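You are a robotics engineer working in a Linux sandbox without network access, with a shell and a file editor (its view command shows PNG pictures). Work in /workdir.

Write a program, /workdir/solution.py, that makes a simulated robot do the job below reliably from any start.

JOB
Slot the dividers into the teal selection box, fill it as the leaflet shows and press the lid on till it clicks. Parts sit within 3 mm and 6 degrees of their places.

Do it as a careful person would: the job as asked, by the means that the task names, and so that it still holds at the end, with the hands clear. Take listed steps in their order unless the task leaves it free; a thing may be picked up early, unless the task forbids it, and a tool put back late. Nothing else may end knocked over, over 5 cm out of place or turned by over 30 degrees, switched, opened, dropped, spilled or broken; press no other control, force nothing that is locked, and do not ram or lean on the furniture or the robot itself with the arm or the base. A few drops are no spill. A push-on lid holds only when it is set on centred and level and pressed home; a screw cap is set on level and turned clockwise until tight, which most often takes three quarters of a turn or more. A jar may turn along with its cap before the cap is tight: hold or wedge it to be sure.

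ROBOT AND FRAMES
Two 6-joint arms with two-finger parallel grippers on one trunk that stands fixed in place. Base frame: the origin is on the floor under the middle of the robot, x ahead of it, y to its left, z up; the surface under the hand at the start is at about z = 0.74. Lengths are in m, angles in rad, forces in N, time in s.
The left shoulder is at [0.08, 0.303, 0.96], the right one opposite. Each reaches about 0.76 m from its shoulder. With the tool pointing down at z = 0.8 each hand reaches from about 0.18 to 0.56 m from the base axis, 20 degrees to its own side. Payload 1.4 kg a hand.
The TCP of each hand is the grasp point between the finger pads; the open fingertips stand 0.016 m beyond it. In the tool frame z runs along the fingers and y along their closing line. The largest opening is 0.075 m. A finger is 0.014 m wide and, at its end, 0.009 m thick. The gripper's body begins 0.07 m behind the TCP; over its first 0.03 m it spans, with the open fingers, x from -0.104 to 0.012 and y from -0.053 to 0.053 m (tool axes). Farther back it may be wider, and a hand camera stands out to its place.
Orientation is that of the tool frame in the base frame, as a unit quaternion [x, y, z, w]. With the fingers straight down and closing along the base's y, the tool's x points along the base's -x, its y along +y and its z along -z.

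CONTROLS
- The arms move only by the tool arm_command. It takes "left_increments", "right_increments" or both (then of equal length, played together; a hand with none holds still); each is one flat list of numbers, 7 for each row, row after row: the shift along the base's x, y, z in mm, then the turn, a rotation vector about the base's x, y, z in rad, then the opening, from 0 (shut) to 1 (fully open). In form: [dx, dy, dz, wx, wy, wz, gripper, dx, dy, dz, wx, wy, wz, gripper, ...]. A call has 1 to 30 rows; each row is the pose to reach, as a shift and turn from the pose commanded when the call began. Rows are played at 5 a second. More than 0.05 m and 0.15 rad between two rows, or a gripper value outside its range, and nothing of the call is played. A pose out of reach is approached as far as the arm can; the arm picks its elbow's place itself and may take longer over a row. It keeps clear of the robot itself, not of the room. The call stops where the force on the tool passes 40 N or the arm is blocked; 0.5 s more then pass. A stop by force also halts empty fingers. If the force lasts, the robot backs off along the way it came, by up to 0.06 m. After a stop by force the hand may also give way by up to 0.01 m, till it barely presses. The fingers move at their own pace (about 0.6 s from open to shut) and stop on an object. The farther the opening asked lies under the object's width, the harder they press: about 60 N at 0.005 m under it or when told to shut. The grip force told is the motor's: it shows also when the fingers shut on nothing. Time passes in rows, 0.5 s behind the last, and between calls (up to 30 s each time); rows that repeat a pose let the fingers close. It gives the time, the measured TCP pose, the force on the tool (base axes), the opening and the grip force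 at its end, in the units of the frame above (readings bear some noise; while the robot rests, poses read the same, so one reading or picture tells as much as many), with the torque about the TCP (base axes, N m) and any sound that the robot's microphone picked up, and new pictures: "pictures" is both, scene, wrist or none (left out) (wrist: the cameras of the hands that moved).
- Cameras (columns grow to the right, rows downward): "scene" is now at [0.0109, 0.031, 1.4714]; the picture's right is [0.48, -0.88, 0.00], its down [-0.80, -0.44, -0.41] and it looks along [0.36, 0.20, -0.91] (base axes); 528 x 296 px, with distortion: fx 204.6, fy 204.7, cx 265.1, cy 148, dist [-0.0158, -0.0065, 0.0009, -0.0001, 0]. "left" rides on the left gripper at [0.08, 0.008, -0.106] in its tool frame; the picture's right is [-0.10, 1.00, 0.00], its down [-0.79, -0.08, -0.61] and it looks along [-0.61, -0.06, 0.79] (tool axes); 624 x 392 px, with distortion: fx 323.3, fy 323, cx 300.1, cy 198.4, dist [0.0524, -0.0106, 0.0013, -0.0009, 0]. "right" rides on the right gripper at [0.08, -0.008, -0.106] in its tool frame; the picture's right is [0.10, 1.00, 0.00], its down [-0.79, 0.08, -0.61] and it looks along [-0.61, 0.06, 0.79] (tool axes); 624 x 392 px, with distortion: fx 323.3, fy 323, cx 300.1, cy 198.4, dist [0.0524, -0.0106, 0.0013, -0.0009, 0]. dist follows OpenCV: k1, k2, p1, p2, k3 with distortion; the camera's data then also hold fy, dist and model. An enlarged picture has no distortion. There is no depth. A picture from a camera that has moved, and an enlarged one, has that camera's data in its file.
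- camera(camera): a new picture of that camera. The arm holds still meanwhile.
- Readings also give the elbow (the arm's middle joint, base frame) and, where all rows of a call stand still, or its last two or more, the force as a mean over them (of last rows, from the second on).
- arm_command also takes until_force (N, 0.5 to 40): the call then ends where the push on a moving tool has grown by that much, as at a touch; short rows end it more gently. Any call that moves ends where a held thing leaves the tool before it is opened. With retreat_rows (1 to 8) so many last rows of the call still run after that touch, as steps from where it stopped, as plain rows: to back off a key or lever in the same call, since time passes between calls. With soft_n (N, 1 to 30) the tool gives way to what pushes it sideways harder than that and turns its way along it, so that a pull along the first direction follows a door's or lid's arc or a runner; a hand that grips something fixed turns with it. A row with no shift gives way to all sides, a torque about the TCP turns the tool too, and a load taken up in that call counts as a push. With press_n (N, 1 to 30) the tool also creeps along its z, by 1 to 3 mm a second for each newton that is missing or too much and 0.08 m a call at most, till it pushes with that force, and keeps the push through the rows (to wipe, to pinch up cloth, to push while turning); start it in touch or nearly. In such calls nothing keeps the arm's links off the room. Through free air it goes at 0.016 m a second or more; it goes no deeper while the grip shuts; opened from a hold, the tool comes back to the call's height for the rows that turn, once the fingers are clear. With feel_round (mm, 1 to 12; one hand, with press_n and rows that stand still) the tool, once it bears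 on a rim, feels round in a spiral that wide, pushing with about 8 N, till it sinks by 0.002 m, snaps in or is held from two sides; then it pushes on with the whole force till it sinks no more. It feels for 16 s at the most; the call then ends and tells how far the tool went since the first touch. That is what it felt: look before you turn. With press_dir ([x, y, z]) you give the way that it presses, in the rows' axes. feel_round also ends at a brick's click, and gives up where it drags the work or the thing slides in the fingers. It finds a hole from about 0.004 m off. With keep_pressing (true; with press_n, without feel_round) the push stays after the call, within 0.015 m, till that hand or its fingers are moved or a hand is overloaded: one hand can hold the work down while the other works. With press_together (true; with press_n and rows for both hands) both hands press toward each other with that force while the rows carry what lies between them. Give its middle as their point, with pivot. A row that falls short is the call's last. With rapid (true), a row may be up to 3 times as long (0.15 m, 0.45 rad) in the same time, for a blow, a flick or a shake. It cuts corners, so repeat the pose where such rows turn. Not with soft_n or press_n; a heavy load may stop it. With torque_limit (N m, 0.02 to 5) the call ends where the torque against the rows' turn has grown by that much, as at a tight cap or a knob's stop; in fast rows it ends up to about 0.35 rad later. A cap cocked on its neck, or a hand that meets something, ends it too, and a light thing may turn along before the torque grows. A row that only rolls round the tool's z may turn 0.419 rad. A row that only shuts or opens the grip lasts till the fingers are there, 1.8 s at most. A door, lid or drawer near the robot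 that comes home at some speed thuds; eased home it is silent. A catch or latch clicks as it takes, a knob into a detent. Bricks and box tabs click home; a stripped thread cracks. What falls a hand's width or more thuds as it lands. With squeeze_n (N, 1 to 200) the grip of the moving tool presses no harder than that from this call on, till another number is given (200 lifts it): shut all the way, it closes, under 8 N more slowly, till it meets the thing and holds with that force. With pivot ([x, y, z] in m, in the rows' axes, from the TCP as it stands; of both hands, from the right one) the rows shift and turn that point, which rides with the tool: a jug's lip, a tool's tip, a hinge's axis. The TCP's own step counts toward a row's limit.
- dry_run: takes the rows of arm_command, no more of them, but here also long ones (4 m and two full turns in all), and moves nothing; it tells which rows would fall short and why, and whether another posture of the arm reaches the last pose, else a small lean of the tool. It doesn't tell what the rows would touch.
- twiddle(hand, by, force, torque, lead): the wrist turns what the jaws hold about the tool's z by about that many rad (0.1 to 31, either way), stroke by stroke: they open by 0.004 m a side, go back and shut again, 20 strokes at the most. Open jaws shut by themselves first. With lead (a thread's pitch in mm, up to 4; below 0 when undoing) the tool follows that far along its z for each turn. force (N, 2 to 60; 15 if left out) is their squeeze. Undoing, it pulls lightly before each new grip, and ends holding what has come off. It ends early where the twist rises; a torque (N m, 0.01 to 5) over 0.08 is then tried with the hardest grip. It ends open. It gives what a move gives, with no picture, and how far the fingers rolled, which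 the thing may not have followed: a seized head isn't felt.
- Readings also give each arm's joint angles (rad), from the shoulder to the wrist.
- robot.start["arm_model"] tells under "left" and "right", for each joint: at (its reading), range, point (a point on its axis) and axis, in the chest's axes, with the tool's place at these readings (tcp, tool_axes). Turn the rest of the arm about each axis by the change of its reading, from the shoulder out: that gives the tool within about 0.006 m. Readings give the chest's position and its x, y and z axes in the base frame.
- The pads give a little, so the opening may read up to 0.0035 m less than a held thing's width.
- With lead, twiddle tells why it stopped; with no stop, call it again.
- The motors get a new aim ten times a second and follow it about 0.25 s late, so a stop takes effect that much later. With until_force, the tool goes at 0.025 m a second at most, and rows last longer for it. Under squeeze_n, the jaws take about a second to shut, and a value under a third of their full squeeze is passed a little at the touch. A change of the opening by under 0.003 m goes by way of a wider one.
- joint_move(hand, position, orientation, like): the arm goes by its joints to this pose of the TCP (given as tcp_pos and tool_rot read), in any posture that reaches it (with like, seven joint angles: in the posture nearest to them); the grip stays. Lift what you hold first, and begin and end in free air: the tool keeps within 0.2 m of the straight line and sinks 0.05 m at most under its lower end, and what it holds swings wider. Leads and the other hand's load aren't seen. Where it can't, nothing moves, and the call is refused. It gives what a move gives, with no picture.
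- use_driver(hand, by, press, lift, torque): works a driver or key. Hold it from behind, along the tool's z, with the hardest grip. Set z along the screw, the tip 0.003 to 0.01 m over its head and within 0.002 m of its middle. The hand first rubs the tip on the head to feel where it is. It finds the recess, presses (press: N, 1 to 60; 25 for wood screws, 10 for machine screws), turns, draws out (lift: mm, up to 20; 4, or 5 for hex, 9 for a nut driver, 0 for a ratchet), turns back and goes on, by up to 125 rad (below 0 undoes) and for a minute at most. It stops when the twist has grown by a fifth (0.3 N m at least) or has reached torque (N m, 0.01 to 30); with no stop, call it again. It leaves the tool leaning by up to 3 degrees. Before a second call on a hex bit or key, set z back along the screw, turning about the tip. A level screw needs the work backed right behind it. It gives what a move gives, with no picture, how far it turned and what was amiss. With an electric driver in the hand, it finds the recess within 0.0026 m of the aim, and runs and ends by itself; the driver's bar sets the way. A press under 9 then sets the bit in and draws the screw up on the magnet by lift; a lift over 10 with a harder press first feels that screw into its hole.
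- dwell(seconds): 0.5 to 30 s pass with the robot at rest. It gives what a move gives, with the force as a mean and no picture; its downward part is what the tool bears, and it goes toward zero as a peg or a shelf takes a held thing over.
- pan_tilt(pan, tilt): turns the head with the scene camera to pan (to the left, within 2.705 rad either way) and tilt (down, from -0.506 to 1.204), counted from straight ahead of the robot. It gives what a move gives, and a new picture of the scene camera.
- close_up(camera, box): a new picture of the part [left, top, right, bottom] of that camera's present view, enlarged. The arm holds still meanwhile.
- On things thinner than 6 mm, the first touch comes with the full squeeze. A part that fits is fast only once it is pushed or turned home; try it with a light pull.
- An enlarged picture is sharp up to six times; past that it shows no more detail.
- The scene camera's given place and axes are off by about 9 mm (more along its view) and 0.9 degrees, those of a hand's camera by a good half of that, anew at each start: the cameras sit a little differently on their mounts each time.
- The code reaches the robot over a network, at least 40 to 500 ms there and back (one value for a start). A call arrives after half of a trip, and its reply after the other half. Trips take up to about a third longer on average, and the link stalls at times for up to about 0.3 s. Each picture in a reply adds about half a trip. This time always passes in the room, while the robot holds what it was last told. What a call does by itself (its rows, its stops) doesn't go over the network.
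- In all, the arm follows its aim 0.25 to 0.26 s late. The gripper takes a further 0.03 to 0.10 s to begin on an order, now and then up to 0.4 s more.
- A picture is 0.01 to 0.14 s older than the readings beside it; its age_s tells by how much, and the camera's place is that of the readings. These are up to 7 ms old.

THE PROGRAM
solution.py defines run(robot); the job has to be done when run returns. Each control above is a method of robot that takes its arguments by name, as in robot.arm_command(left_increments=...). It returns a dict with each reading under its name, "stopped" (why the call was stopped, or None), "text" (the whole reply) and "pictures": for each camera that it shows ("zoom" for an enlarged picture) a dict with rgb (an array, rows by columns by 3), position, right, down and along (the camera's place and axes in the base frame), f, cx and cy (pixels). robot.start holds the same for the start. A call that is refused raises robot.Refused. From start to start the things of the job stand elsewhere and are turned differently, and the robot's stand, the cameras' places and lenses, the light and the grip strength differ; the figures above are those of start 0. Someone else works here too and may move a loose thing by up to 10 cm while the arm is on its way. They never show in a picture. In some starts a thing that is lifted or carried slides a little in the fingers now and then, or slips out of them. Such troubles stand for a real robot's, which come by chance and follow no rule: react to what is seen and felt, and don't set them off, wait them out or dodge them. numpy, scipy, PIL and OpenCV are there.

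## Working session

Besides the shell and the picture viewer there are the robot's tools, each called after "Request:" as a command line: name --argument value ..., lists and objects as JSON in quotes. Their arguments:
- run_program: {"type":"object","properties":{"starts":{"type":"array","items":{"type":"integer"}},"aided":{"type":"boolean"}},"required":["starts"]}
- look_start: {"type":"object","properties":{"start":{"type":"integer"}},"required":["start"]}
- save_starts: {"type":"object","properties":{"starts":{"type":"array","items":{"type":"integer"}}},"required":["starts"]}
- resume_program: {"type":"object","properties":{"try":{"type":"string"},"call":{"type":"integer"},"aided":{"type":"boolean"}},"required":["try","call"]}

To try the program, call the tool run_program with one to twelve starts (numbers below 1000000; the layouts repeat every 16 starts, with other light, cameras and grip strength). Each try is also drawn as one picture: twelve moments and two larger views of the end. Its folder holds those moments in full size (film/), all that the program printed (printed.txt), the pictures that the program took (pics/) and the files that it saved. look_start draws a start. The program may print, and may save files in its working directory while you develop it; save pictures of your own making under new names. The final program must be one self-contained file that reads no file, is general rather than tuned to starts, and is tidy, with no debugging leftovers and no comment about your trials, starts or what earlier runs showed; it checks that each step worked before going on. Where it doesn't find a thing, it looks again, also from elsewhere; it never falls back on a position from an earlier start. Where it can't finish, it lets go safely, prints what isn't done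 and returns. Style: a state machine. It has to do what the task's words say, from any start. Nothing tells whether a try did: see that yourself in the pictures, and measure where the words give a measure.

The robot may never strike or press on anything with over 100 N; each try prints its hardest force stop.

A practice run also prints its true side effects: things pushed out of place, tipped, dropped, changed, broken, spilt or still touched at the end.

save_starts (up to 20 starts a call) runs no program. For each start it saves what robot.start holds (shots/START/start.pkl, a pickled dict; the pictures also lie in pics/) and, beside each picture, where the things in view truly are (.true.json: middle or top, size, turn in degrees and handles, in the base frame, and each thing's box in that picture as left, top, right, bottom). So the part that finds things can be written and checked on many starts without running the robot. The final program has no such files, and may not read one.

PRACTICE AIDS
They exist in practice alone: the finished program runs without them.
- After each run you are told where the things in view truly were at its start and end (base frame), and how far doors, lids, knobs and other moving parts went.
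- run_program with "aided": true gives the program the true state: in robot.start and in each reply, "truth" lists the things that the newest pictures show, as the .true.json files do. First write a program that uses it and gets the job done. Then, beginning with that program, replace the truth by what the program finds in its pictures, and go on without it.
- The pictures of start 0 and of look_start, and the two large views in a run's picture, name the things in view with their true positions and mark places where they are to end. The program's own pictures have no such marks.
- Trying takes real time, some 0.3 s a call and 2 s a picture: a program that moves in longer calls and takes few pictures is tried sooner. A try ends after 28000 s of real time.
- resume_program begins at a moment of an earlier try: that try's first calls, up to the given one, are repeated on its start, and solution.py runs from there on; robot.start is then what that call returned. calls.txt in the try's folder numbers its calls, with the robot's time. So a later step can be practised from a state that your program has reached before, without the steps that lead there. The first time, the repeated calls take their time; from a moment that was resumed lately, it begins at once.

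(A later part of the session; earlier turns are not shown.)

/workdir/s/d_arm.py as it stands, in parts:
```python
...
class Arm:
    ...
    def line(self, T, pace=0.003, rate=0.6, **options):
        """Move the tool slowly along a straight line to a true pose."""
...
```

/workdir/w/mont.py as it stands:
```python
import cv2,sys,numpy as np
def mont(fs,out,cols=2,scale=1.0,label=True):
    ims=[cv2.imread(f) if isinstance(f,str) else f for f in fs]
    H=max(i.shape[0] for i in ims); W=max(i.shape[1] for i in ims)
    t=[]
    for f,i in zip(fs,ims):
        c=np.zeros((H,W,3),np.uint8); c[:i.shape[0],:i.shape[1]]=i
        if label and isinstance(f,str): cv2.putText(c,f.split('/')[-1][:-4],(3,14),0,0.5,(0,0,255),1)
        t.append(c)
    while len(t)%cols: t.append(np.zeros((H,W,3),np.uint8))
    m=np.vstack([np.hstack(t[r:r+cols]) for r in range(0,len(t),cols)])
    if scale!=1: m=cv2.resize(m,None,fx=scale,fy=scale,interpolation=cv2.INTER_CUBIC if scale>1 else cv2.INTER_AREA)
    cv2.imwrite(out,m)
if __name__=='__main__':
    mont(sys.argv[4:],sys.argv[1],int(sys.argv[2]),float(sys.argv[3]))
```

```bash
cd /workdir && sed -n 290,570p s/e_job.py; cat w/lg.sh; ls runs | tail -20
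```

```text
        self.move = None if self.drawn else plan_draw(arms, self.loose, self.box)
        if self.move is None and parts:
            self.move = plan_move(arms, parts, self.loose, self.box @ goal.pose, self.box)
        if self.move is None:
            dbg("no plan for", goal.kind.name, len(parts))  #DBG
            return self.survey if self.again("survey", 2) else self.give_up
        dbg("== %d" % LEAFLET.index(goal), goal.kind.name, self.move.arm.side, self.move.pick[:3, 3] * 1000, "yaw %.0f>%.0f pitch %.1f short %.1f" % (np.degrees(yaw_of(self.move.pick)), np.degrees(yaw_of(self.move.place)), self.move.pitch, self.move.short * 1000))  #DBG
        return self.scout

    def scout(self):
        """Look at the part and its neighbours from a little way off."""
        move, arm = self.move, self.move.arm
        self.engage(arm)
        arm.go(raised(move.hand_at(move.pick), HOVER) @ frame(-Z * 0.06), opening=move.kind.wide)
        middle = move.pick[:2, 3]
        self.take_stock([arm.look()], middle - 0.13, middle + 0.13, [move.kind])
        for part in self.loose:
            pick = part.kind.nearest(part.pose, move.pick)
            if part.kind is move.kind and part.distance(move.pick) < 15 * MM and abs(wrap(yaw_of(pick) - yaw_of(move.pick))) < 0.15:
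                move.part, move.pick = part, pick
                return self.take_aim
        dbg("scout: gone")  #DBG
        return self.choose

    def take_aim(self):
        move, arm, kind = self.move, self.move.arm, self.move.kind
        for _ in range(3):
            arm.line(raised(move.hand_at(move.pick), HOVER), 0.007)
            view = arm.look()
            near = steps_to(8 * MM, MM)
            guess = view.pose @ search(view, inverse(view.pose) @ move.pick, move.looks, (0, near), (1, near))
            pose = arm.measure(view, move.pick, move.looks, ON_TABLE, guess, (5, 3, 2), 0.4 if kind is LID else 0.55)
            dbg("aim", arm.last_fit.shift * 1000, "share %.2f s %.1f" % (arm.last_fit.share, arm.last_fit.surprise), lvl=2 if pose is not None else 1)  #DBG
            if pose is None:
                return self.choose
            move.pick = move.part.pose = pose
            miss = to_twist(inverse(raised(pose, HOVER)) @ move.held)
            dbg("  miss", miss * 1000, lvl=2)  #DBG
            if np.abs(miss[:2]).max() < 5 * MM and abs(miss[5]) < 0.04:
                break
        return self.grasp

    def grasp(self):
        move, arm, kind = self.move, self.move.arm, self.move.kind
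        for _ in range(3):
            arm.line(move.hand_at(move.pick), 0.004)
            if abs((move.held - move.pick)[2, 3]) < 2 * MM:
                break
        arm.trim(move.hand_at(move.pick), 0.9 * MM)
        view = arm.look()
        fit = Fit(view, move.looks, inverse(view.pose) @ move.pick, spread([0.8 * MM] * 2, 0.6 * MM, [0.004] * 2, 0.01), reaches=(6, 3, 2))
        dbg("last look", fit.shift * 1000, "share %.2f" % fit.share)  #DBG
        if fit.share < 0.35:
            return self.back_off
        # The fingers centre the part between them, and square it unless its knob is round.
        off = to_twist(inverse(move.held) @ view.pose @ fit.T) * [1, 0, 1, kind is LID, 1, kind is LID]
        reply = arm.grip(0, 6, squeeze_n=kind.squeeze)
        move.hold = move.hold @ from_twist(off)
        dbg("grasp off", off * 1000, "width %.1f" % (arm.width * 1000), reply[arm.side + "_finger_force"])  #DBG
        if not move.gripped:
            return self.back_off
        if move.draw:
            return self.draw_rack
        if kind in BROWNIES:
            self.learn_warp(arm.look())
        self.loose.remove(move.part)
        arm.line(raised(arm.pose, BOX_TOP + 12 * MM + kind.size[2] - move.held[2, 3]), 0.007, 0.3, hold=0)
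        return self.carry

    def back_off(self):
        dbg("BACK OFF")  #DBG
        self.release(self.move.kind.wide)
        return self.choose

    def draw_rack(self):
        """Draw the rack out by the gripped divider."""
        move, arm = self.move, self.move.arm
        self.drawn = True
        before = arm.pose
        arm.line(frame(X * move.draw) @ before, 0.003, 0)
        dbg("drawn", move.draw * 1000, (arm.pose - before)[:3, 3] * 1000, arm.force)  #DBG
        for part in self.loose:
            if part.kind in DIVIDERS:
                part.pose = frame(X * (arm.pose - before)[0, 3]) @ part.pose
        self.release()
        return self.choose

    # -- states: putting it in place

    def seek_held(self, view, reach, tilt):
        """Search for a brownie or the lid in the fingers, as far as it may have slid and turned."""
        move = self.move
        T = inverse(move.arm.mount) @ move.hold @ move.warp
        near = steps_to(reach, 1.5 * MM)
        guess = search(view, T, move.held_looks, (0, near), (2, near), (4, steps_to(tilt, 0.04)))
        fits = [Fit(view, move.held_looks, start, IN_FINGERS, reaches=(5, 3, 2, 2)) for start in (T, guess)]
        fit = max(fits, key=lambda fit: fit.count + 3 * (fit is fits[0]))
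        dbg("seek held", to_twist(inverse(T) @ fit.T) * 1000, "share %.2f n %d w %.1f" % (fit.share, fit.count, move.arm.width * 1000))  #DBG
        return fit

    def learn_warp(self, view):
        """Note how far the fit of a freshly squeezed brownie is from where it truly is."""
        fit = self.seek_held(view, 3 * MM, 0.04)
        self.move.warp = inverse(self.move.hold) @ self.move.arm.mount @ fit.T
        self.move.match = fit.share

    def sight_held(self, view):
        """Measure how the part lies in the fingers. Returns whether it is there."""
        move, arm, kind = self.move, self.move.arm, self.move.kind
        expected = inverse(arm.mount) @ move.hold @ move.warp
        if kind in BROWNIES:
            fit = Fit(view, move.held_looks, expected, spread([0.15 * MM] * 3, [0.004] * 3), reaches=(2,))
            dbg("held still", "share %.2f of %.2f" % (fit.share, move.match), lvl=2)  #DBG
            if fit.share > max(0.45, 0.8 * move.match):
                return True
            fit = self.seek_held(view, 12 * MM, 0.6)
            move.match = fit.share
        else:
            doubt = IN_FINGERS if kind is LID else spread(0.2 * MM, 0.3 * MM, 0.3 * MM, 0.01, 0.003, 0.01)
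            fit = Fit(view, move.held_looks, expected, doubt)
            dbg("held", fit.shift * 1000, "share %.2f n %d w %.1f" % (fit.share, fit.count, arm.width * 1000), lvl=2 if fit.share > 0.4 and fit.surprise < 2 else 1)  #DBG
        if fit.share > 0.4:
            move.hold = arm.mount @ fit.T @ inverse(move.warp)
        return fit.share > 0.4

    def sight_side_on(self):
        """Measure from the head how a divider lies along the fingers."""
        move = self.move
        view = self.head_on_box()
        doubt = spread(4 * MM, 0.4 * MM, 2 * MM, 0.01, 0.1, 0.004)
        expected = inverse(view.pose) @ move.held
        guess = search(view, expected, move.kind.model(), (0, steps_to(14 * MM, MM)), (2, steps_to(9 * MM, 1.5 * MM)), (4, steps_to(0.5, 0.02)))
        fit = Fit(view, move.kind.model(), expected, doubt, guess, (4, 2.5, 2))
        dbg("side on", fit.shift * 1000, "share %.2f n %d" % (fit.share, fit.count))  #DBG
        if fit.share > 0.6:
            move.hold = move.hold @ from_twist(fit.shift * [1, 0, 1, 0, 1, 0])
        return fit.share > 0.6

    @property
    def over_place(self):
        """The part's pose with its foot just above the rim."""
        return raised(self.place, BOX_TOP + 8 * MM + self.move.kind.size[2] - self.place[2, 3])

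    def carry(self):
        move, arm = self.move, self.move.arm
        if not move.gripped:
            return self.recover
        if move.kind in DIVIDERS:
            shown = level([max(self.box[0, 3], 0.36), self.box[1, 3], BOX_TOP + 42 * MM], yaw_of(self.box) + np.pi / 2)
            shown = move.kind.nearest(shown, move.pick)
            shown[:3, :3] = turn(Y * 0.2) @ shown[:3, :3]
            arm.go(move.hand_at(shown), 0.02)
            view = arm.look()
            self.sight_box(arm, view, move)
            self.sight_held(view)
            if not self.sight_side_on():
                return self.recover
        elif not self.sight_held(arm.look()):
            return self.recover
        arm.go(move.hand_at(raised(self.over_place, 0.012)), 0.02)
        return self.align

    @property
    def place(self):
        return self.move.kind.nearest(self.box @ self.goal.pose, self.move.place)

    def miss(self, pose):
        """The held part's twist away from a pose, and how far that puts its ends off sideways."""
        twist = to_twist(inverse(pose) @ self.move.held)
        return twist, np.linalg.norm(twist[:2]) + abs(twist[5]) * self.move.kind.size[0] / 2

    def sight_both(self):
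        move, arm = self.move, self.move.arm
        view = arm.look()
        held = self.sight_held(view)
        return self.sight_box(arm, view, *((None, 0.25) if move.kind is LID else (move,))) and held

    def align(self):
        move, arm = self.move, self.move.arm
        arm.line(move.hand_at(self.over_place))
        for attempt in range(6):
            if not self.sight_both():
                return self.recover
            twist, off = self.miss(self.over_place)
            dbg("  align", twist * 1000, lvl=2)  #DBG
            if off < ((2.0 if move.kind in BROWNIES else 1.0) + 0.2 * attempt) * MM and np.abs(twist[3:5]).max() < 0.025:
                break
            if off > 3 * MM or np.abs(twist[3:5]).max() > 0.015:
                arm.line(move.hand_at(self.over_place))
            arm.trim(move.hand_at(self.over_place))
        return self.lower_brownie if move.kind in BROWNIES else self.lower

    def lower_brownie(self):
        move, arm = self.move, self.move.arm
        arm.line(move.hand_at(raised(self.place, move.short + MM)))
        for attempt in range(5):
            if not self.sight_both():
                return self.recover
            target = raised(self.place, move.short)
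            twist, off = self.miss(target)
            dbg("lowered", twist * 1000, arm.force)  #DBG
            level_enough = twist[2] < 3 * MM and np.abs(twist[3:5]).max() < 0.03
            if level_enough and off < (0.8 + 0.1 * attempt) * MM:
                break
            if not level_enough:
                arm.line(move.hand_at(raised(target, MM)))
            arm.trim(move.hand_at(target))
        return self.let_go

    def lower(self):
        move, arm, kind = self.move, self.move.arm, self.move.kind
        arm.line(move.hand_at(raised(self.place, -3 * MM)), 0.003, 0, hold=2)
        if kind is LID:
            return self.press_lid
        self.sight_box(arm, arm.look(), move)
        twist, _ = self.miss(self.place)
        dbg("lowered", twist * 1000, arm.force)  #DBG
        if (twist[2] > 2.5 * MM or np.abs(twist[:2]).max() > 1.8 * MM) and self.again("lower", 3):
            arm.line(raised(arm.pose, self.over_place[2, 3] + 8 * MM - move.held[2, 3]), 0.006, 0)
            return self.carry
        return self.let_go

    def press_lid(self):
        move, arm = self.move, self.move.arm
        reply = arm.grip(0, 10, press_n=30, press_dir=[0, 0, -1])
        arm.aim = None
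        dbg("pressed", self.miss(self.place)[0] * 1000, "snap" in reply["text"])  #DBG
        return self.let_go

    def let_go(self):
        self.release()
        return self.inspect

    def inspect(self):
        """See that the part sits in its place."""
        move, arm, kind, goal = self.move, self.move.arm, self.move.kind, self.goal
        arm.grip(FULL_OPENING, 3)
        view = arm.look()
        place = self.place
        self.placed.append(goal)
        self.sight_box(arm, view, least=0.25 if kind is LID else 0.4)
        model = kind.model(boxed=True) if kind in BROWNIES else kind.model()
        fit = Fit(view, model, inverse(view.pose) @ place, spread([3 * MM] * 2, 0.3 * MM, [0.003] * 2, 0.06))
        dbg("inspect", fit.shift * 1000, "share %.2f" % fit.share, "world", (place[:3, :3] @ fit.shift[:3] * 1000)[:2])  #DBG
        self.tries.clear()
        return self.choose

    # -- states: setbacks and the end

    def recover(self):
        dbg("RECOVER", self.move.arm.width * 1000, self.move.held[:3, 3] * 1000)  #DBG
        dbg_state(self)  #DBG
        self.move.arm.look()  #DBG
        self.zoom(self.move.held[:3, 3], 3)  #DBG
        return self.give_up

    def give_up(self):
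        print("Not done:", ", ".join(place.kind.name for place in LEAFLET if place not in self.placed))
        return None

    def finish(self):
        self.park(self.busy)
        self.head_on_box()  #DBG
        print("The box is filled and its lid is on.")
        return None


def run(robot):
    robot = Counted(robot)  #DBG
    job = Job(robot)
    job.run(job.find_box)
#!/bin/bash
# lg.sh run n : last n lines of condensed log
grep -v "confirm\|notch \[\|found\| follow \| trim \|^[0-9]* -- " runs/$1/dbg.txt | tail -${2:-20} | tr -s ' ' | cut -c1-${3:-130}
017_start96
017_start99
018_start1
019_start1
020_start1
021_start14
022_start0
023_start1
024_start0
024_start13
025_start16
025_start19
025_start23
025_start29
026_start23
027_start23
028_start16
028_start19
028_start23
028_start29
```

```bash
cd /workdir && ls runs/028_start23 | grep -E "fit1(7|8|9)" | tr '\n' ' '; grep -v "confirm\|notch \[\|found" runs/028_start23/dbg.txt | awk '$1>=168 && $1<=196' | tr -s ' ' | cut -c1-170
```

```text
fit171_196.jpg fit171_197.jpg fit173_198.jpg fit173_199.jpg fit173_200.jpg fit173_201.jpg fit173_202.jpg fit173_203.jpg fit173_204.jpg fit173_205.jpg fit173_206.jpg fit173_207.jpg fit173_208.jpg fit173_209.jpg fit173_210.jpg fit173_211.jpg fit175_212.jpg fit175_213.jpg fit175_214.jpg fit175_215.jpg fit175_216.jpg fit175_217.jpg fit175_218.jpg fit175_219.jpg fit177_220.jpg fit181_221.jpg fit183_222.jpg fit183_223.jpg fit185_224.jpg fit188_225.jpg fit188_226.jpg fit190_227.jpg fit190_228.jpg fit190_229.jpg fit190_230.jpg fit194_231.jpg fit194_232.jpg fit194_233.jpg fit194_234.jpg 168 follow left [-1.3 15. -6. 0.8 0.2 -0.3] leads [[-6, -30, -21, -20, -22, -14], [8, 29, 11, 21, 21, 9]]
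168 -- inspect
171 box left [ 0.5 0.1 -1.5 1.7 -0.5 -2.1] share 0.88 n 105 s 1.6
171 inspect [ 0.8 -0.5 0.1 -0.1 -0.6 -5.4] share 1.00 world [-0.5 -0.8]
171 -- choose
171 == 5 toffee brownie left [492. 261.2 773. ] yaw -90>-90 pitch 0.4 short 5.5
171 -- scout
172 follow left [-3.7 6.9 4. -5.8 1. -0.2] leads [[-5, -32, -21, -20, -22, -14], [8, 29, 9, 23, 21, 9]]
173 scout: gone
173 -- choose
173 == 5 toffee brownie left [484.7 196.4 774.4] yaw -75>-90 pitch 0.4 short 5.5
173 -- scout
174 follow left [ 1.2 2.9 -4. 0.9 -2.8 -6.8] leads [[-5, -33, -21, -20, -22, -14], [8, 29, 11, 23, 21, 11]]
175 -- take_aim
176 follow left [ 0.8 2. -5. -2. -0.1 -0.3] leads [[-5, -33, -21, -19, -22, -14], [7, 28, 14, 23, 21, 11]]
177 aim [-0.6 1.3 0.6 2. -8.4 1.3] share 0.96 s 0.8
177 miss [ 1.7 0.7 -0.7 3.4 7.1 -2.7]
177 -- grasp
178 follow left [ 3.1 1.5 -3.1 3.4 0.6 -6.7] leads [[-6, -33, -21, -21, -22, -10], [7, 27, 15, 23, 21, 11]]
178 trim [0. 1.2 6.6]
179 follow left [ 2. -1. 0. -2. -0.1 4.6] leads [[-6, -33, -21, -21, -22, -10], [7, 27, 15, 23, 21, 8]]
179 trim [-0.2 1.3 -0.8]
180 follow left [ 0. 0. 0. -2.2 -4.1 -0.8] leads [[-6, -33, -21, -21, -22, -9], [7, 27, 15, 24, 24, 8]]
180 trim [-0.6 1. 0.9]
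181 last look [ 0.3 0.6 0.5 0.5 -1.4 -1.8] share 0.91
182 grasp off [-0.7 0. 0.2 -0. -8.3 -0. ] width 36.8 12.9
183 seek held [ 0.3 -0.1 -0.2 -0.5 -4.7 1. ] share 0.75 n 44 w 36.8
184 follow left [-1.5 4.7 1.2 -1. 0.1 0.6] leads [[-6, -34, -22, -21, -22, -9], [7, 27, 15, 24, 24, 8]]
184 -- carry
185 held still share 0.85 of 0.75
186 follow left [ 0.1 -0.4 6. 2.6 0.7 -3. ] leads [[-6, -34, -24, -21, -22, -9], [7, 27, 15, 24, 24, 9]]
186 -- align
187 follow left [ 0.9 8.3 -5.3 5.1 0.5 -0.6] leads [[-6, -34, -24, -24, -22, -9], [7, 22, 19, 24, 24, 9]]
188 held still share 0.76 of 0.75
188 box left [-0.5 -1. 0.1 -1.4 0. -0.8] share 0.89 n 84 s 0.7
188 align [-1.3 0.1 -3. -3.3 7.8 -1.2]
188 -- lower_brownie
189 follow left [-0.6 3.9 -2.4 5.6 -3.5 -1.2] leads [[-6, -34, -24, -27, -22, -9], [7, 20, 20, 24, 24, 10]]
190 held still share 0.37 of 0.75
190 seek held [ 7.4 -0.2 -3.8 1.5 -329.2 -1.3] share 0.76 n 45 w 33.9
190 box left [-0.1 -1.4 -0.1 -4. 1.2 -1.3] share 0.77 n 66 s 1.8
190 lowered [ 5.2 -1.1 -4.5 -3.4 -322. -0.7] [ 2.4 -1.1 4.3]
191 follow left [ 2.5 -48. 72.3 -111. -6.9 -2.9] leads [[-6, -34, -24, -27, -22, -9], [5, 49, 20, 46, 28, 12]]
191 trim [ 6.7 -6. 6.6]
192 follow left [ -1. -28. 54. -30.3 8.1 1.3] leads [[-6, -34, -24, -6, -22, -9], [5, 49, 20, 46, 23, 11]]
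192 trim [-0.6 -1.5 -1.5]
193 follow left [ 0. 5. -13. 8.4 -1.3 0. ] leads [[-6, -34, -24, -12, -21, -9], [5, 49, 20, 46, 23, 11]]
193 trim [ 0.1 -0.2 -0.7]
194 held still share 0.34 of 0.76
194 seek held [ -3.7 0.3 5.6 -2.6 -202.5 12.6] share 1.00 n 60 w 33.7
194 box left [ 3.1 -3.4 2.4 -7.7 -3.2 2.1] share 0.81 n 78 s 2.9
194 lowered [ -5. -2.7 7. 61.4 -301.8 3.3] [-1. 2.4 0.3]
195 follow left [ -4.3 -107. 159.5 -243. 14.3 -6.4] leads [[-6, -34, -24, -12, -21, -9], [8, 49, 20, 46, 14, 15]]
195 trim [ 12. -30.3 4.4]
196 follow left [ 0. 143. -179. 153.3 8.7 2.1] leads [[-6, -34, -24, -46, -27, -9], [8, 49, 20, 46, 14, 13]]
196 trim [ 12.2 -27. -3. ]
```

```bash
cd /workdir && python3 w/mont.py /tmp/m.png 2 0.6 runs/028_start23/fit183_223.jpg runs/028_start23/fit188_225.jpg runs/028_start23/fit190_229.jpg runs/028_start23/fit194_233.jpg && sed -n 186,196p runs/028_start23/calls.txt | cut -c1-200
```

```text
186 358.6 s arm_command
187 360.7 s arm_command
188 360.7 s camera
189 364.6 s arm_command
190 364.6 s camera
191 369.5 s arm_command
192 370.9 s arm_command
193 372.1 s arm_command
194 372.1 s camera
195 377.4 s arm_command
196 379.0 s arm_command
```

View /tmp/m.png

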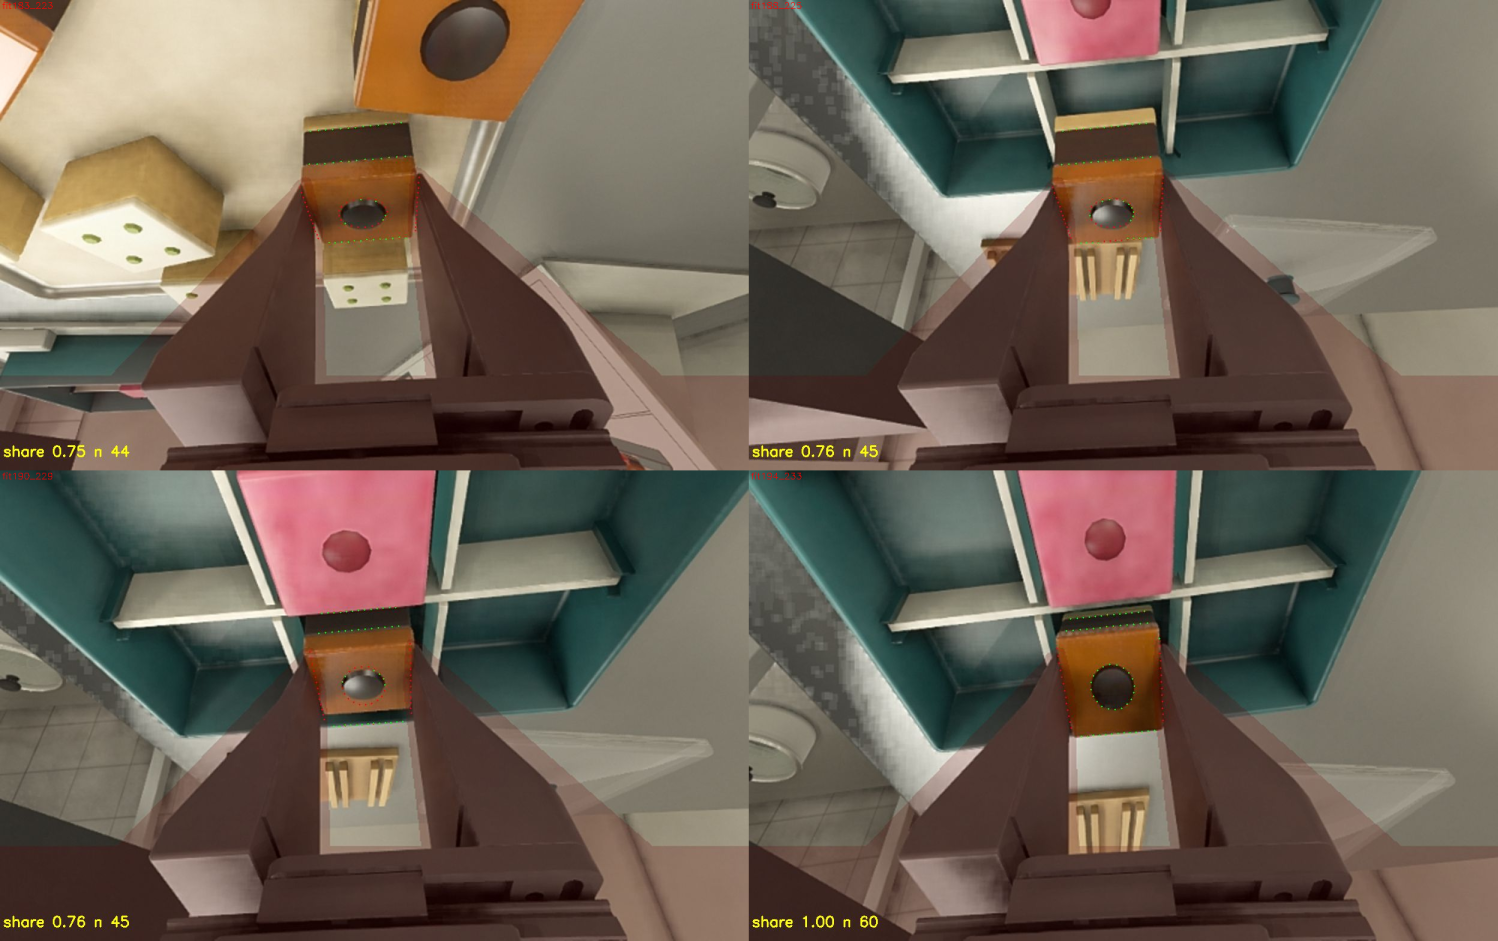

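```bash
cd /workdir && grep -n "def sight_side_on" -A62 s_bak_025/e_job.py | cut -c1-170; for r in 025_start16 025_start19 025_start23 025_start29 028_start23 028_start29; do echo $r; grep "side on\|lowered\|inspect " runs/$r/dbg.txt | tr -s ' ' | cut -c1-110 | head -14; done
```

```text
356:    def sight_side_on(self):
357-        """Measure from the head how a divider lies along the fingers."""
358-        move = self.move
359-        view = self.head_on_box()
360-        doubt = spread(4 * MM, 0.4 * MM, 2 * MM, 0.01, 0.04, 0.004)
361-        expected = inverse(view.pose) @ move.held
362-        guess = search(view, expected, move.kind.model(), (0, steps_to(10 * MM, MM)), (2, steps_to(6 * MM, 2 * MM)), (4, steps_to(0.2, 0.025)))
363-        fit = Fit(view, move.kind.model(), expected, doubt, guess, (4, 2.5, 2))
364-        dbg("side on", fit.shift * 1000, "share %.2f n %d" % (fit.share, fit.count))  #DBG
365-        if fit.share > 0.6:
366-            move.hold = move.hold @ from_twist(fit.shift * [1, 0, 1, 0, 1, 0])
367-        return fit.share > 0.6
368-
369-    @property
370-    def over_place(self):
371-        """The part's pose with its foot just above the rim."""
372-        place = self.move.kind.nearest(self.box @ self.goal.pose, self.move.place)
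373-        return raised(place, BOX_TOP + 8 * MM + self.move.kind.size[2] - place[2, 3])
374-
375-    def carry(self):
376-        move, arm = self.move, self.move.arm
377-        if not self.sight_held(arm.look()):
378-            return self.recover
379-        if move.kind in DIVIDERS:
380-            across = move.kind.nearest(level(self.over_place[:3, 3] + Z * 0.008, yaw_of(self.box) + np.pi / 2), level(0, np.pi / 2))
381-            across[1, 3] = self.box[1, 3]
382-            arm.go(move.hand_at(across), 0.02)
383-            self.sight_box(arm, arm.look(), move)
384-            if not self.sight_side_on():
385-                return self.recover
386-        arm.go(move.hand_at(raised(self.over_place, 0.01)), 0.02)
387-        return self.align
388-
389-    def off_place(self, height=0.0):
390-        """The held part's twist away from its place, or from that far above it."""
391-        place = self.move.kind.nearest(self.box @ self.goal.pose, self.move.place)
392-        return to_twist(inverse(raised(place, height)) @ self.move.held)
393-
394-    def sight_both(self):
395-        move, arm = self.move, self.move.arm
396-        view = arm.look()
397-        held = self.sight_held(view)
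398-        return self.sight_box(arm, view, *((None, 0.25) if move.kind is LID else (move,))) and held
399-
400-    def align(self):
401-        move, arm = self.move, self.move.arm
402-        for attempt in range(6):
403-            arm.settle(move.hand_at(self.over_place @ frame(move.bias)))
404-            if not self.sight_both():
405-                return self.recover
406-            miss = self.off_place() - np.r_[move.bias, 0, 0, 0]
407-            dbg("  align", miss * 1000, lvl=2)  #DBG
408-            if np.linalg.norm(miss[:2]) + abs(miss[5]) * move.kind.size[0] / 2 < (1.0 + 0.2 * attempt) * MM:
409-                break
410-        return self.lower
411-
412-    def lower(self):
413-        move, arm, kind = self.move, self.move.arm, self.move.kind
414-        place = kind.nearest(self.box @ self.goal.pose, move.place) @ frame(move.bias)
415-        arm.line(move.hand_at(raised(place, move.short if kind in BROWNIES else -3 * MM)), 0.003, hold=2)
416-        if kind is LID:
417-            return self.press_lid
418-        view = arm.look()
025_start16
025_start19
53 side on [ 5.4 -0.4 4.7 -4.4 60.6 1.7] share 1.00 n 29
62 lowered [ 1.7 -0.5 18.7 -6.9 -1.9 -6. ] [ 3.5 2.6 14.8]
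025_start23
51 side on [ 0.3 0.1 -1.3 -2.7 -0.5 0.1] share 1.00 n 48
60 lowered [ 0.1 -0.3 -1. -5.5 -2. 0. ] [0.9 0.8 5.1]
65 inspect [ 0.5 -0.5 0.3 0.4 -4.3 -0. ] share 1.00
80 side on [ -0.3 0.1 -1. -3.4 -21.6 -0.4] share 0.91 n 20
89 lowered [ 0.4 0.6 1.1 -1.3 -3.9 1.2] [1. 0.8 5.1]
94 inspect [ 0.2 0.5 0.2 0.6 -1.8 2.2] share 0.98
107 side on [ 0.4 0.2 -2.3 -0.6 -18.3 -0.2] share 0.97 n 35
114 lowered [-0.3 0. -0.9 2.6 -2.1 0.5] [ 0.4 -0.3 5.7]
119 inspect [ 0.2 -0. 0.2 0.3 -1.9 1.3] share 1.00
132 side on [ 0.7 0.2 -2.6 -0.3 -12.1 -0.1] share 0.97 n 34
139 lowered [-0.7 -0.1 -1.3 -1.4 3.8 2.5] [1.1 0.3 4.9]
144 inspect [ 0.1 -0.3 0.2 0.3 -0.8 2.6] share 1.00
167 lowered [-0.3 -0.3 3.3 1.3 -6.7 -1.4] [1.2 1.1 2.6]
178 lowered [ 0.1 0.6 2.8 -1.1 -4.5 2.1] [ 1.1 -0.5 2.7]
025_start29
52 side on [ 0.4 0.1 -0.5 -0.1 -18.9 -1.3] share 0.97 n 61
60 lowered [ 0. -0.2 -0.1 2.8 -4. 3. ] [0.2 0.3 6.3]
65 inspect [ 0.6 0.3 0.4 0.5 -4.4 -4.4] share 1.00
78 side on [-0.3 0.1 -1.4 -0.2 1.4 -0.1] share 1.00 n 50
89 lowered [ 1.1 0. -0.6 -0.6 2.5 -1.3] [ 1. -0.2 5.5]
94 inspect [ 0.1 -0.2 0.2 0.8 -0.7 0.1] share 0.97
109 side on [ 0.2 0.1 -1.3 -0.4 -4.7 -0.7] share 1.00 n 54
118 lowered [-0.5 -0. -0.2 1.8 1.1 -0.5] [0.6 0.7 5.9]
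123 inspect [ 0.3 0.4 0.3 0.5 -2. 5.9] share 1.00
137 side on [ 0.9 0.2 -1.9 0.4 -26. -1.5] share 1.00 n 55
146 lowered [-0.8 -0.2 0.1 0.5 -3.2 1.1] [0. 0.1 4.5]
151 inspect [ 0.1 -0.4 0.2 0.5 -1. 0.2] share 1.00
166 lowered [ 0.6 -2.4 -0.2 -5.8 0.8 4.8] [0.1 0.4 4.3]
173 lowered [ 0.2 -1.5 0. -3.2 2.6 3.5] [0.1 0.4 3.5]
028_start23
50 side on [ 2.2 0.1 -3.6 -6.4 -2.4 0.3] share 1.00 n 70
64 lowered [-0.7 -0.2 -1.2 -2.2 0.7 -0.7] [-0.2 -1. 4.4]
69 inspect [-0. -0.7 0. 0. -0. -3. ] share 1.00 world [ 0.7 -0. ]
81 side on [ 0.2 0.1 -2.5 -5.9 -2.3 0.4] share 0.99 n 69
88 lowered [ 1. 0.1 -0.9 -1.2 0.5 0.2] [ 1.1 -0.2 4.2]
93 inspect [ 0.6 -0. 0. 0. -0. -1.1] share 1.00 world [0. 0.6]
107 side on [ 0.4 0.1 -3. -5.6 -5.6 -0.1] share 0.99 n 70
112 lowered [ 0.1 0.2 -0.6 0.6 -1.4 -0. ] [0.8 0. 4.3]
117 inspect [ 1. 0.3 0. 0. -0.1 3.9] share 1.00 world [1. 0.3]
129 side on [-0.8 0.1 -2.2 -6.1 -2.6 -0.5] share 0.99 n 69
141 lowered [-0.3 -0.4 -1.1 -3.1 4.6 -1.3] [1.1 1.6 6.7]
146 inspect [ 0.8 -0.5 0. 0. -0.1 0.7] share 1.00 world [ 0.8 -0.5]
163 lowered [-0.9 0.6 1.7 1.5 -4.3 0.7] [1.2 0.7 3.2]
166 lowered [-0.2 -0.3 1.6 -4. -9.3 -1.5] [-0.5 1.5 -0.4]
028_start29
49 side on [-0.6 -0. 0.2 -0.5 8.5 -0.6] share 1.00 n 67
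61 lowered [ 0.7 -0.1 1.5 6.9 -1.3 2.5] [-0.4 -1.6 5.9]
66 inspect [ 1.2 1. 0. 0. -0.1 -3.4] share 0.67 world [ 1. -1.2]
78 side on [ 0.2 -0.1 -0.3 -1.8 13. -1. ] share 1.00 n 68
84 lowered [ 2. -0.1 1.8 -0.4 -1.9 3.5] [-1.4 -0.3 5.9]
89 side on [-0.5 -0. 0.6 -4.4 1.1 -0.6] share 0.99 n 67
98 lowered [ 1.7 -0.4 2.2 -3.6 0.6 1.3] [ 0. -1.2 6.9]
103 inspect [ 0.2 0.1 0. 0. -0. -3.7] share 1.00 world [-0.1 0.2]
115 side on [-0.1 -0.1 -0.7 -7.9 34.9 -0.9] share 0.93 n 64
```

```bash
cd /workdir && ls runs/028_start16 runs/028_start29 | grep -E "fit(04|05|06|11|12)" | tr '\n' ' '; tail -12 runs/028_start29/dbg.txt | tr -s ' '| cut -c1-150; echo; w/lg.sh 028_start16 22
```

```text
fit040_052.jpg fit040_053.jpg fit040_054.jpg fit040_055.jpg fit040_056.jpg fit040_057.jpg fit040_058.jpg fit040_059.jpg fit040_060.jpg fit040_061.jpg fit040_062.jpg fit040_063.jpg fit040_064.jpg fit040_065.jpg fit042_066.jpg fit046_067.jpg fit053_068.jpg fit053_069.jpg fit053_070.jpg fit053_071.jpg fit053_072.jpg fit053_073.jpg fit053_074.jpg fit053_075.jpg fit053_076.jpg fit053_077.jpg fit053_078.jpg fit053_079.jpg fit053_080.jpg fit053_081.jpg fit055_082.jpg fit057_083.jpg fit062_084.jpg fit062_085.jpg fit063_086.jpg fit063_087.jpg fit066_088.jpg fit066_089.jpg fit040_045.jpg fit040_046.jpg fit040_047.jpg fit040_048.jpg fit040_049.jpg fit040_050.jpg fit040_051.jpg fit042_052.jpg fit044_053.jpg fit048_054.jpg fit048_055.jpg fit049_056.jpg fit049_057.jpg fit052_058.jpg fit052_059.jpg fit057_060.jpg fit057_061.jpg fit059_062.jpg fit059_063.jpg fit061_064.jpg fit066_065.jpg fit066_066.jpg fit068_067.jpg fit068_068.jpg fit068_069.jpg fit068_070.jpg fit068_071.jpg fit068_072.jpg fit068_073.jpg fit110_102.jpg fit114_103.jpg fit114_104.jpg fit115_105.jpg fit115_106.jpg fit118_107.jpg fit118_108.jpg 114 box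 right [-1.6 -0.1 -0.2 0.3 3.9 -3.7] share 0.82 n 117 s 1.5
114 held [ 0. -0. -0. 0. 0. -2.1] share 0.29 n 6 w 1.8
115 head box [-0.2 -0.4 0.1 0.4 -0.5 -2.7] share 0.96
115 side on [-0.1 -0.1 -0.7 -7.9 34.9 -0.9] share 0.93 n 64
116 follow right [-0.5 -4.1 0.9 -4.6 -2.9 5.6] leads [[-11, -30, -20, -25, -17, -13], [7, 25, 13, 25, 19, 11]]
116 -- align
117 follow right [-1.7 -6. 6. -7.7 0. 2.3] leads [[-11, -30, -20, -20, -17, -14], [8, 28, 10, 25, 19, 11]]
118 held [-0. 0. 0. -0. 0. -4.3] share 0.23 n 5 w 1.8
118 box right [ 0.9 0.8 0.7 2.8 -2.2 -4.7] share 0.87 n 117 s 1.4
118 -- recover
118 RECOVER 1.8 [393.4 -93.1 814.7]
120 -- give_up

74 box right [-0.1 -0.1 0. -0.1 -0.1 -0.9] share 0.96 n 128 s 0.3
74 align [-0.1 0. -3.2 -0.2 -1.7 0.8]
76 box right [-1.9 0.5 -2.8 -2.1 3.5 1.4] share 0.91 n 115 s 3.5
76 lowered [-0.3 -0.1 18.6 -2.2 2. -0.3] [ 3.2 5.9 16.7]
79 box right [ 1.4 -1.1 1.3 -2. 0.9 -3. ] share 0.83 n 92 s 1.9
79 held [ 0. -0.1 -0. -0.1 -0.1 9.2] share 0.70 n 14 w 2.3
80 head box [ 0.1 -0.6 -0. -0.1 -0.2 -3.8] share 0.78
80 side on [ -0.5 0. 0.3 -1.5 -248.6 -0.9] share 0.90 n 55
83 held [ 0. 0.1 -0. -0.1 -0. -1.4] share 1.00 n 20 w 2.3
83 box right [-1.3 1.9 0.7 2.5 0.7 4. ] share 0.87 n 113 s 1.6
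83 align [ 2.2 -3.5 -13.1 -18.2 -21.8 -6.2]
91 held [ 0. -0. -0. -0.1 -0.1 3.3] share 1.00 n 20 w 2.3
91 box right [ 1.2 -0.4 0.8 -0.8 -1.4 -2.6] share 0.87 n 106 s 2.4
91 align [ 0.9 0.9 -21.3 -1.1 -8.8 5.7]
98 held [-0. 0. -0. -0.1 -0.1 0.9] share 1.00 n 20 w 2.3
98 box right [ 0.5 -0.5 -0. -0.7 -0.7 0.1] share 0.83 n 101 s 1.0
98 align [ 0.2 0.2 -22. -4. -5.7 -1.2]
100 box right [-0. -0.4 -2.6 -1.5 0.4 -0.8] share 0.83 n 100 s 3.6
100 lowered [ 0.1 0.1 18.5 -4. -5.9 -0.2] [ 2.1 5.9 14.7]
102 ! None ['right hand out of reach, approached as far as the arm can: row 3 (row 3: joint 4 at its end (1 is at the shoulder); s
102 HALTED in carry out of reach
102 RECOVER 2.3 [321.5 71.1 812.7]
```

```bash
cd /workdir && ls runs/028_start23/pics | grep -E "^1(8|9)" | tr '\n' ' '; python3 - <<'E'
import cv2,numpy as np,glob
ims=[]
for c in (181,183,185,188,190):
    f=glob.glob('runs/028_start23/pics/%03d_left.png'%c)
    if not f: print('no',c); continue
    im=cv2.imread(f[0])[70:230,230:380]
    im=cv2.resize(im,None,fx=2.6,fy=2.6,interpolation=cv2.INTER_CUBIC)
    for y in range(0,im.shape[0],52): cv2.line(im,(0,y),(20,y),(0,255,255),1)
    ims.append(im)
cv2.imwrite('/tmp/m.png',np.hstack(ims))
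E
```

```text
180_left.json 180_left.png 182_left.json 182_left.png 185_left.json 185_left.png 187_left.json 187_left.png 190_left.json 190_left.png 192_left.json 192_left.png 196_left.json 196_left.png no 181
no 183
no 188
```

View /tmp/m.png

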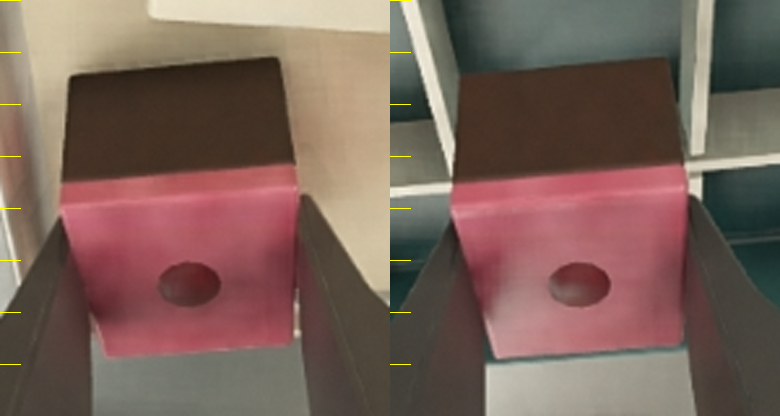

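```bash
cd /workdir && ls runs/028_start23/pics/*_left.png | tail -14 | xargs -n1 basename | tr '\n' ' '; python3 - <<'E'
import cv2,numpy as np,glob
fs=sorted(glob.glob('runs/028_start23/pics/*_left.png'))
ims=[]
for f in fs:
    n=int(f.split('/')[-1][:3])
    if 214<=n<=232:
        im=cv2.imread(f)[70:230,230:380]
        im=cv2.resize(im,None,fx=2.2,fy=2.2,interpolation=cv2.INTER_CUBIC)
        for y in range(0,im.shape[0],44): cv2.line(im,(0,y),(20,y),(0,255,255),1)
        cv2.putText(im,str(n),(30,20),0,0.7,(0,255,255),2)
        ims.append(im)
cv2.imwrite('/tmp/m.png',np.hstack(ims[:5]))
E
```

```text
196_left.png 201_left.png 203_left.png 206_left.png 208_left.png 212_left.png 214_left.png 216_left.png 220_left.png 222_left.png 226_left.png 235_left.png 242_left.png 245_left.png 
```

View /tmp/m.png

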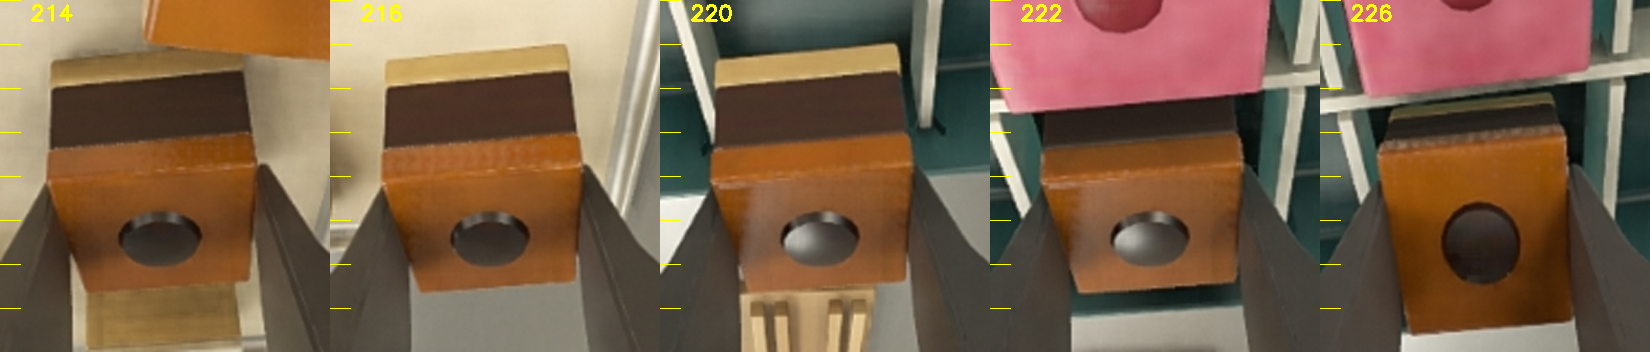

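```bash
cd /workdir && python3 - <<'E'
import cv2,numpy as np,glob
ims=[]
for n in (212,214,216,222):
        im=cv2.imread('runs/028_start23/pics/%03d_left.png'%n)[80:220,225:385]
        im=cv2.resize(im,None,fx=2.8,fy=2.8,interpolation=cv2.INTER_CUBIC)
        for x in range(0,im.shape[1],28): cv2.line(im,(x,150),(x,160),(0,255,255),1)
        cv2.putText(im,str(n),(30,20),0,0.7,(0,255,255),2)
        ims.append(im)
cv2.imwrite('/tmp/m.png',np.hstack(ims))
E
grep -h "held still\|grasp off" runs/02[5-8]*/dbg.txt | tr -s ' ' | cut -c1-100 | tail -22
```

```text
48 grasp off [-0.6 0. -1. -0. 0.2 -0. ] width 2.2 22.3
74 grasp off [ 0.1 -0. 1.4 0. -1.3 -0. ] width 2.2 22.9
100 grasp off [ 0.6 -0. 0.6 -0. 7.8 0. ] width 2.7 22.0
46 grasp off [-0. 0. 0.4 0. -1.2 0. ] width 2.2 19.6
77 grasp off [-0.6 -0. 0.6 -0. 2.1 0. ] width 1.6 32.1
103 grasp off [-0.1 -0. -1.2 0. -1.6 -0. ] width 2.0 19.7
125 grasp off [-0.7 -0. -0.1 -0. 6.1 -0. ] width 2.3 19.6
155 grasp off [-0.2 0. 0.6 0. 1.4 -0. ] width 35.3 10.7
158 held still share 0.97 of 0.93
161 held still share 1.00 of 0.93
163 held still share 0.83 of 0.93
166 held still share 0.81 of 0.93
182 grasp off [-0.7 0. 0.2 -0. -8.3 -0. ] width 36.8 12.9
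185 held still share 0.85 of 0.75
188 held still share 0.76 of 0.75
190 held still share 0.37 of 0.75
194 held still share 0.34 of 0.76
202 held still share 0.25 of 1.00
209 held still share 0.38 of 0.49
45 grasp off [-0.2 0. -0.5 0. -2.2 0. ] width 1.6 21.0
74 grasp off [1. 0. 0.6 0. 0.8 0. ] width 2.1 22.0
111 grasp off [ 0.6 -0. -0.2 0. -2.8 0. ] width 1.8 21.2
```

View /tmp/m.png

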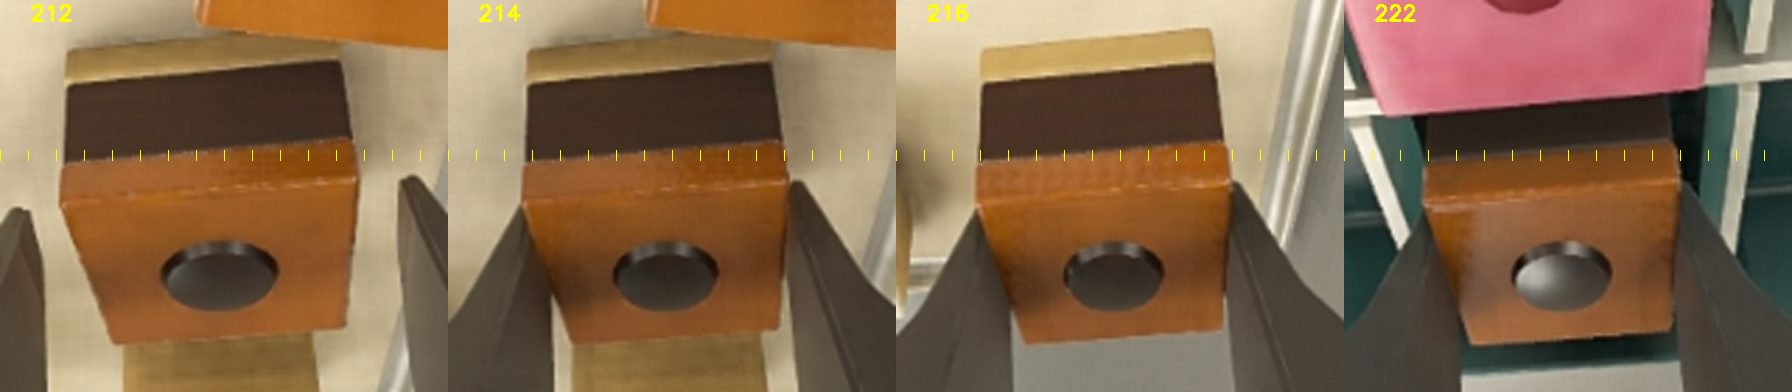

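```bash
cd /workdir && grep "^173 \|^175 " runs/028_start23/dbg.txt | tr -s ' ' | cut -c1-200 | head -24; python3 w/mont.py /tmp/m.png 2 1.0 runs/028_start23/pics/203_left.png runs/028_start23/pics/206_left.png
```

```text
173 confirm [483.1 196.1 773.5] [484.7 196.4 774.4] share 0.96 n 94
173 confirm [492. 261.2 773.5] [494.4 262.1 774.5] share 0.80 n 68
173 confirm [494.4 262.1 774.5] [494.3 262.4 774.8] share 0.80 n 68
173 confirm [492.5 261.7 773.5] [494.4 262.1 774.5] share 0.80 n 68
173 confirm [494.4 262.1 774.5] [494.3 262.4 774.8] share 0.80 n 68
173 confirm [426.5 200.2 773.5] [417.2 194.6 773.4] share 0.49 n 32
173 confirm [429.5 158.2 773.5] [429.2 150.3 773.8] share 0.32 n 15
173 confirm [407. 186.7 773.5] [413.2 192.3 773.3] share 0.56 n 35
173 confirm [428. 131.2 773.5] [434. 140.9 774.1] share 0.62 n 32
173 confirm [378.5 203.2 773.5] [370. 192.8 773.3] share 0.41 n 40
173 confirm [503. 231.7 773.5] [507.3 229.9 773.6] share 0.32 n 23
173 confirm [387.5 248.2 773.5] [382.6 244.9 774.1] share 0.95 n 81
173 confirm [382.6 244.9 774.1] [382.8 245.1 774.3] share 0.95 n 81
173 confirm [495.5 285.7 773.5] [495. 274.9 772. ] share 0.46 n 39
173 found [('toffee ', [485, 196, 774]), ('toffee ', [383, 245, 774])]
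173 scout: gone
173 -- choose
173 == 5 toffee brownie left [484.7 196.4 774.4] yaw -75>-90 pitch 0.4 short 5.5
173 -- scout
175 confirm [484.7 196.4 773.5] [485.1 196.4 773.6] share 0.88 n 75
175 confirm [485.1 196.4 773.6] [485.1 196.4 773.6] share 0.88 n 75
175 confirm [497.4 126.9 773.5] [498.9 125.9 774.7] share 0.99 n 96
175 confirm [402. 168.7 773.5] [403.4 169. 775.3] share 0.94 n 103
175 confirm [491.2 234.4 773.5] [492.8 224.9 773. ] share 0.39 n 27
```

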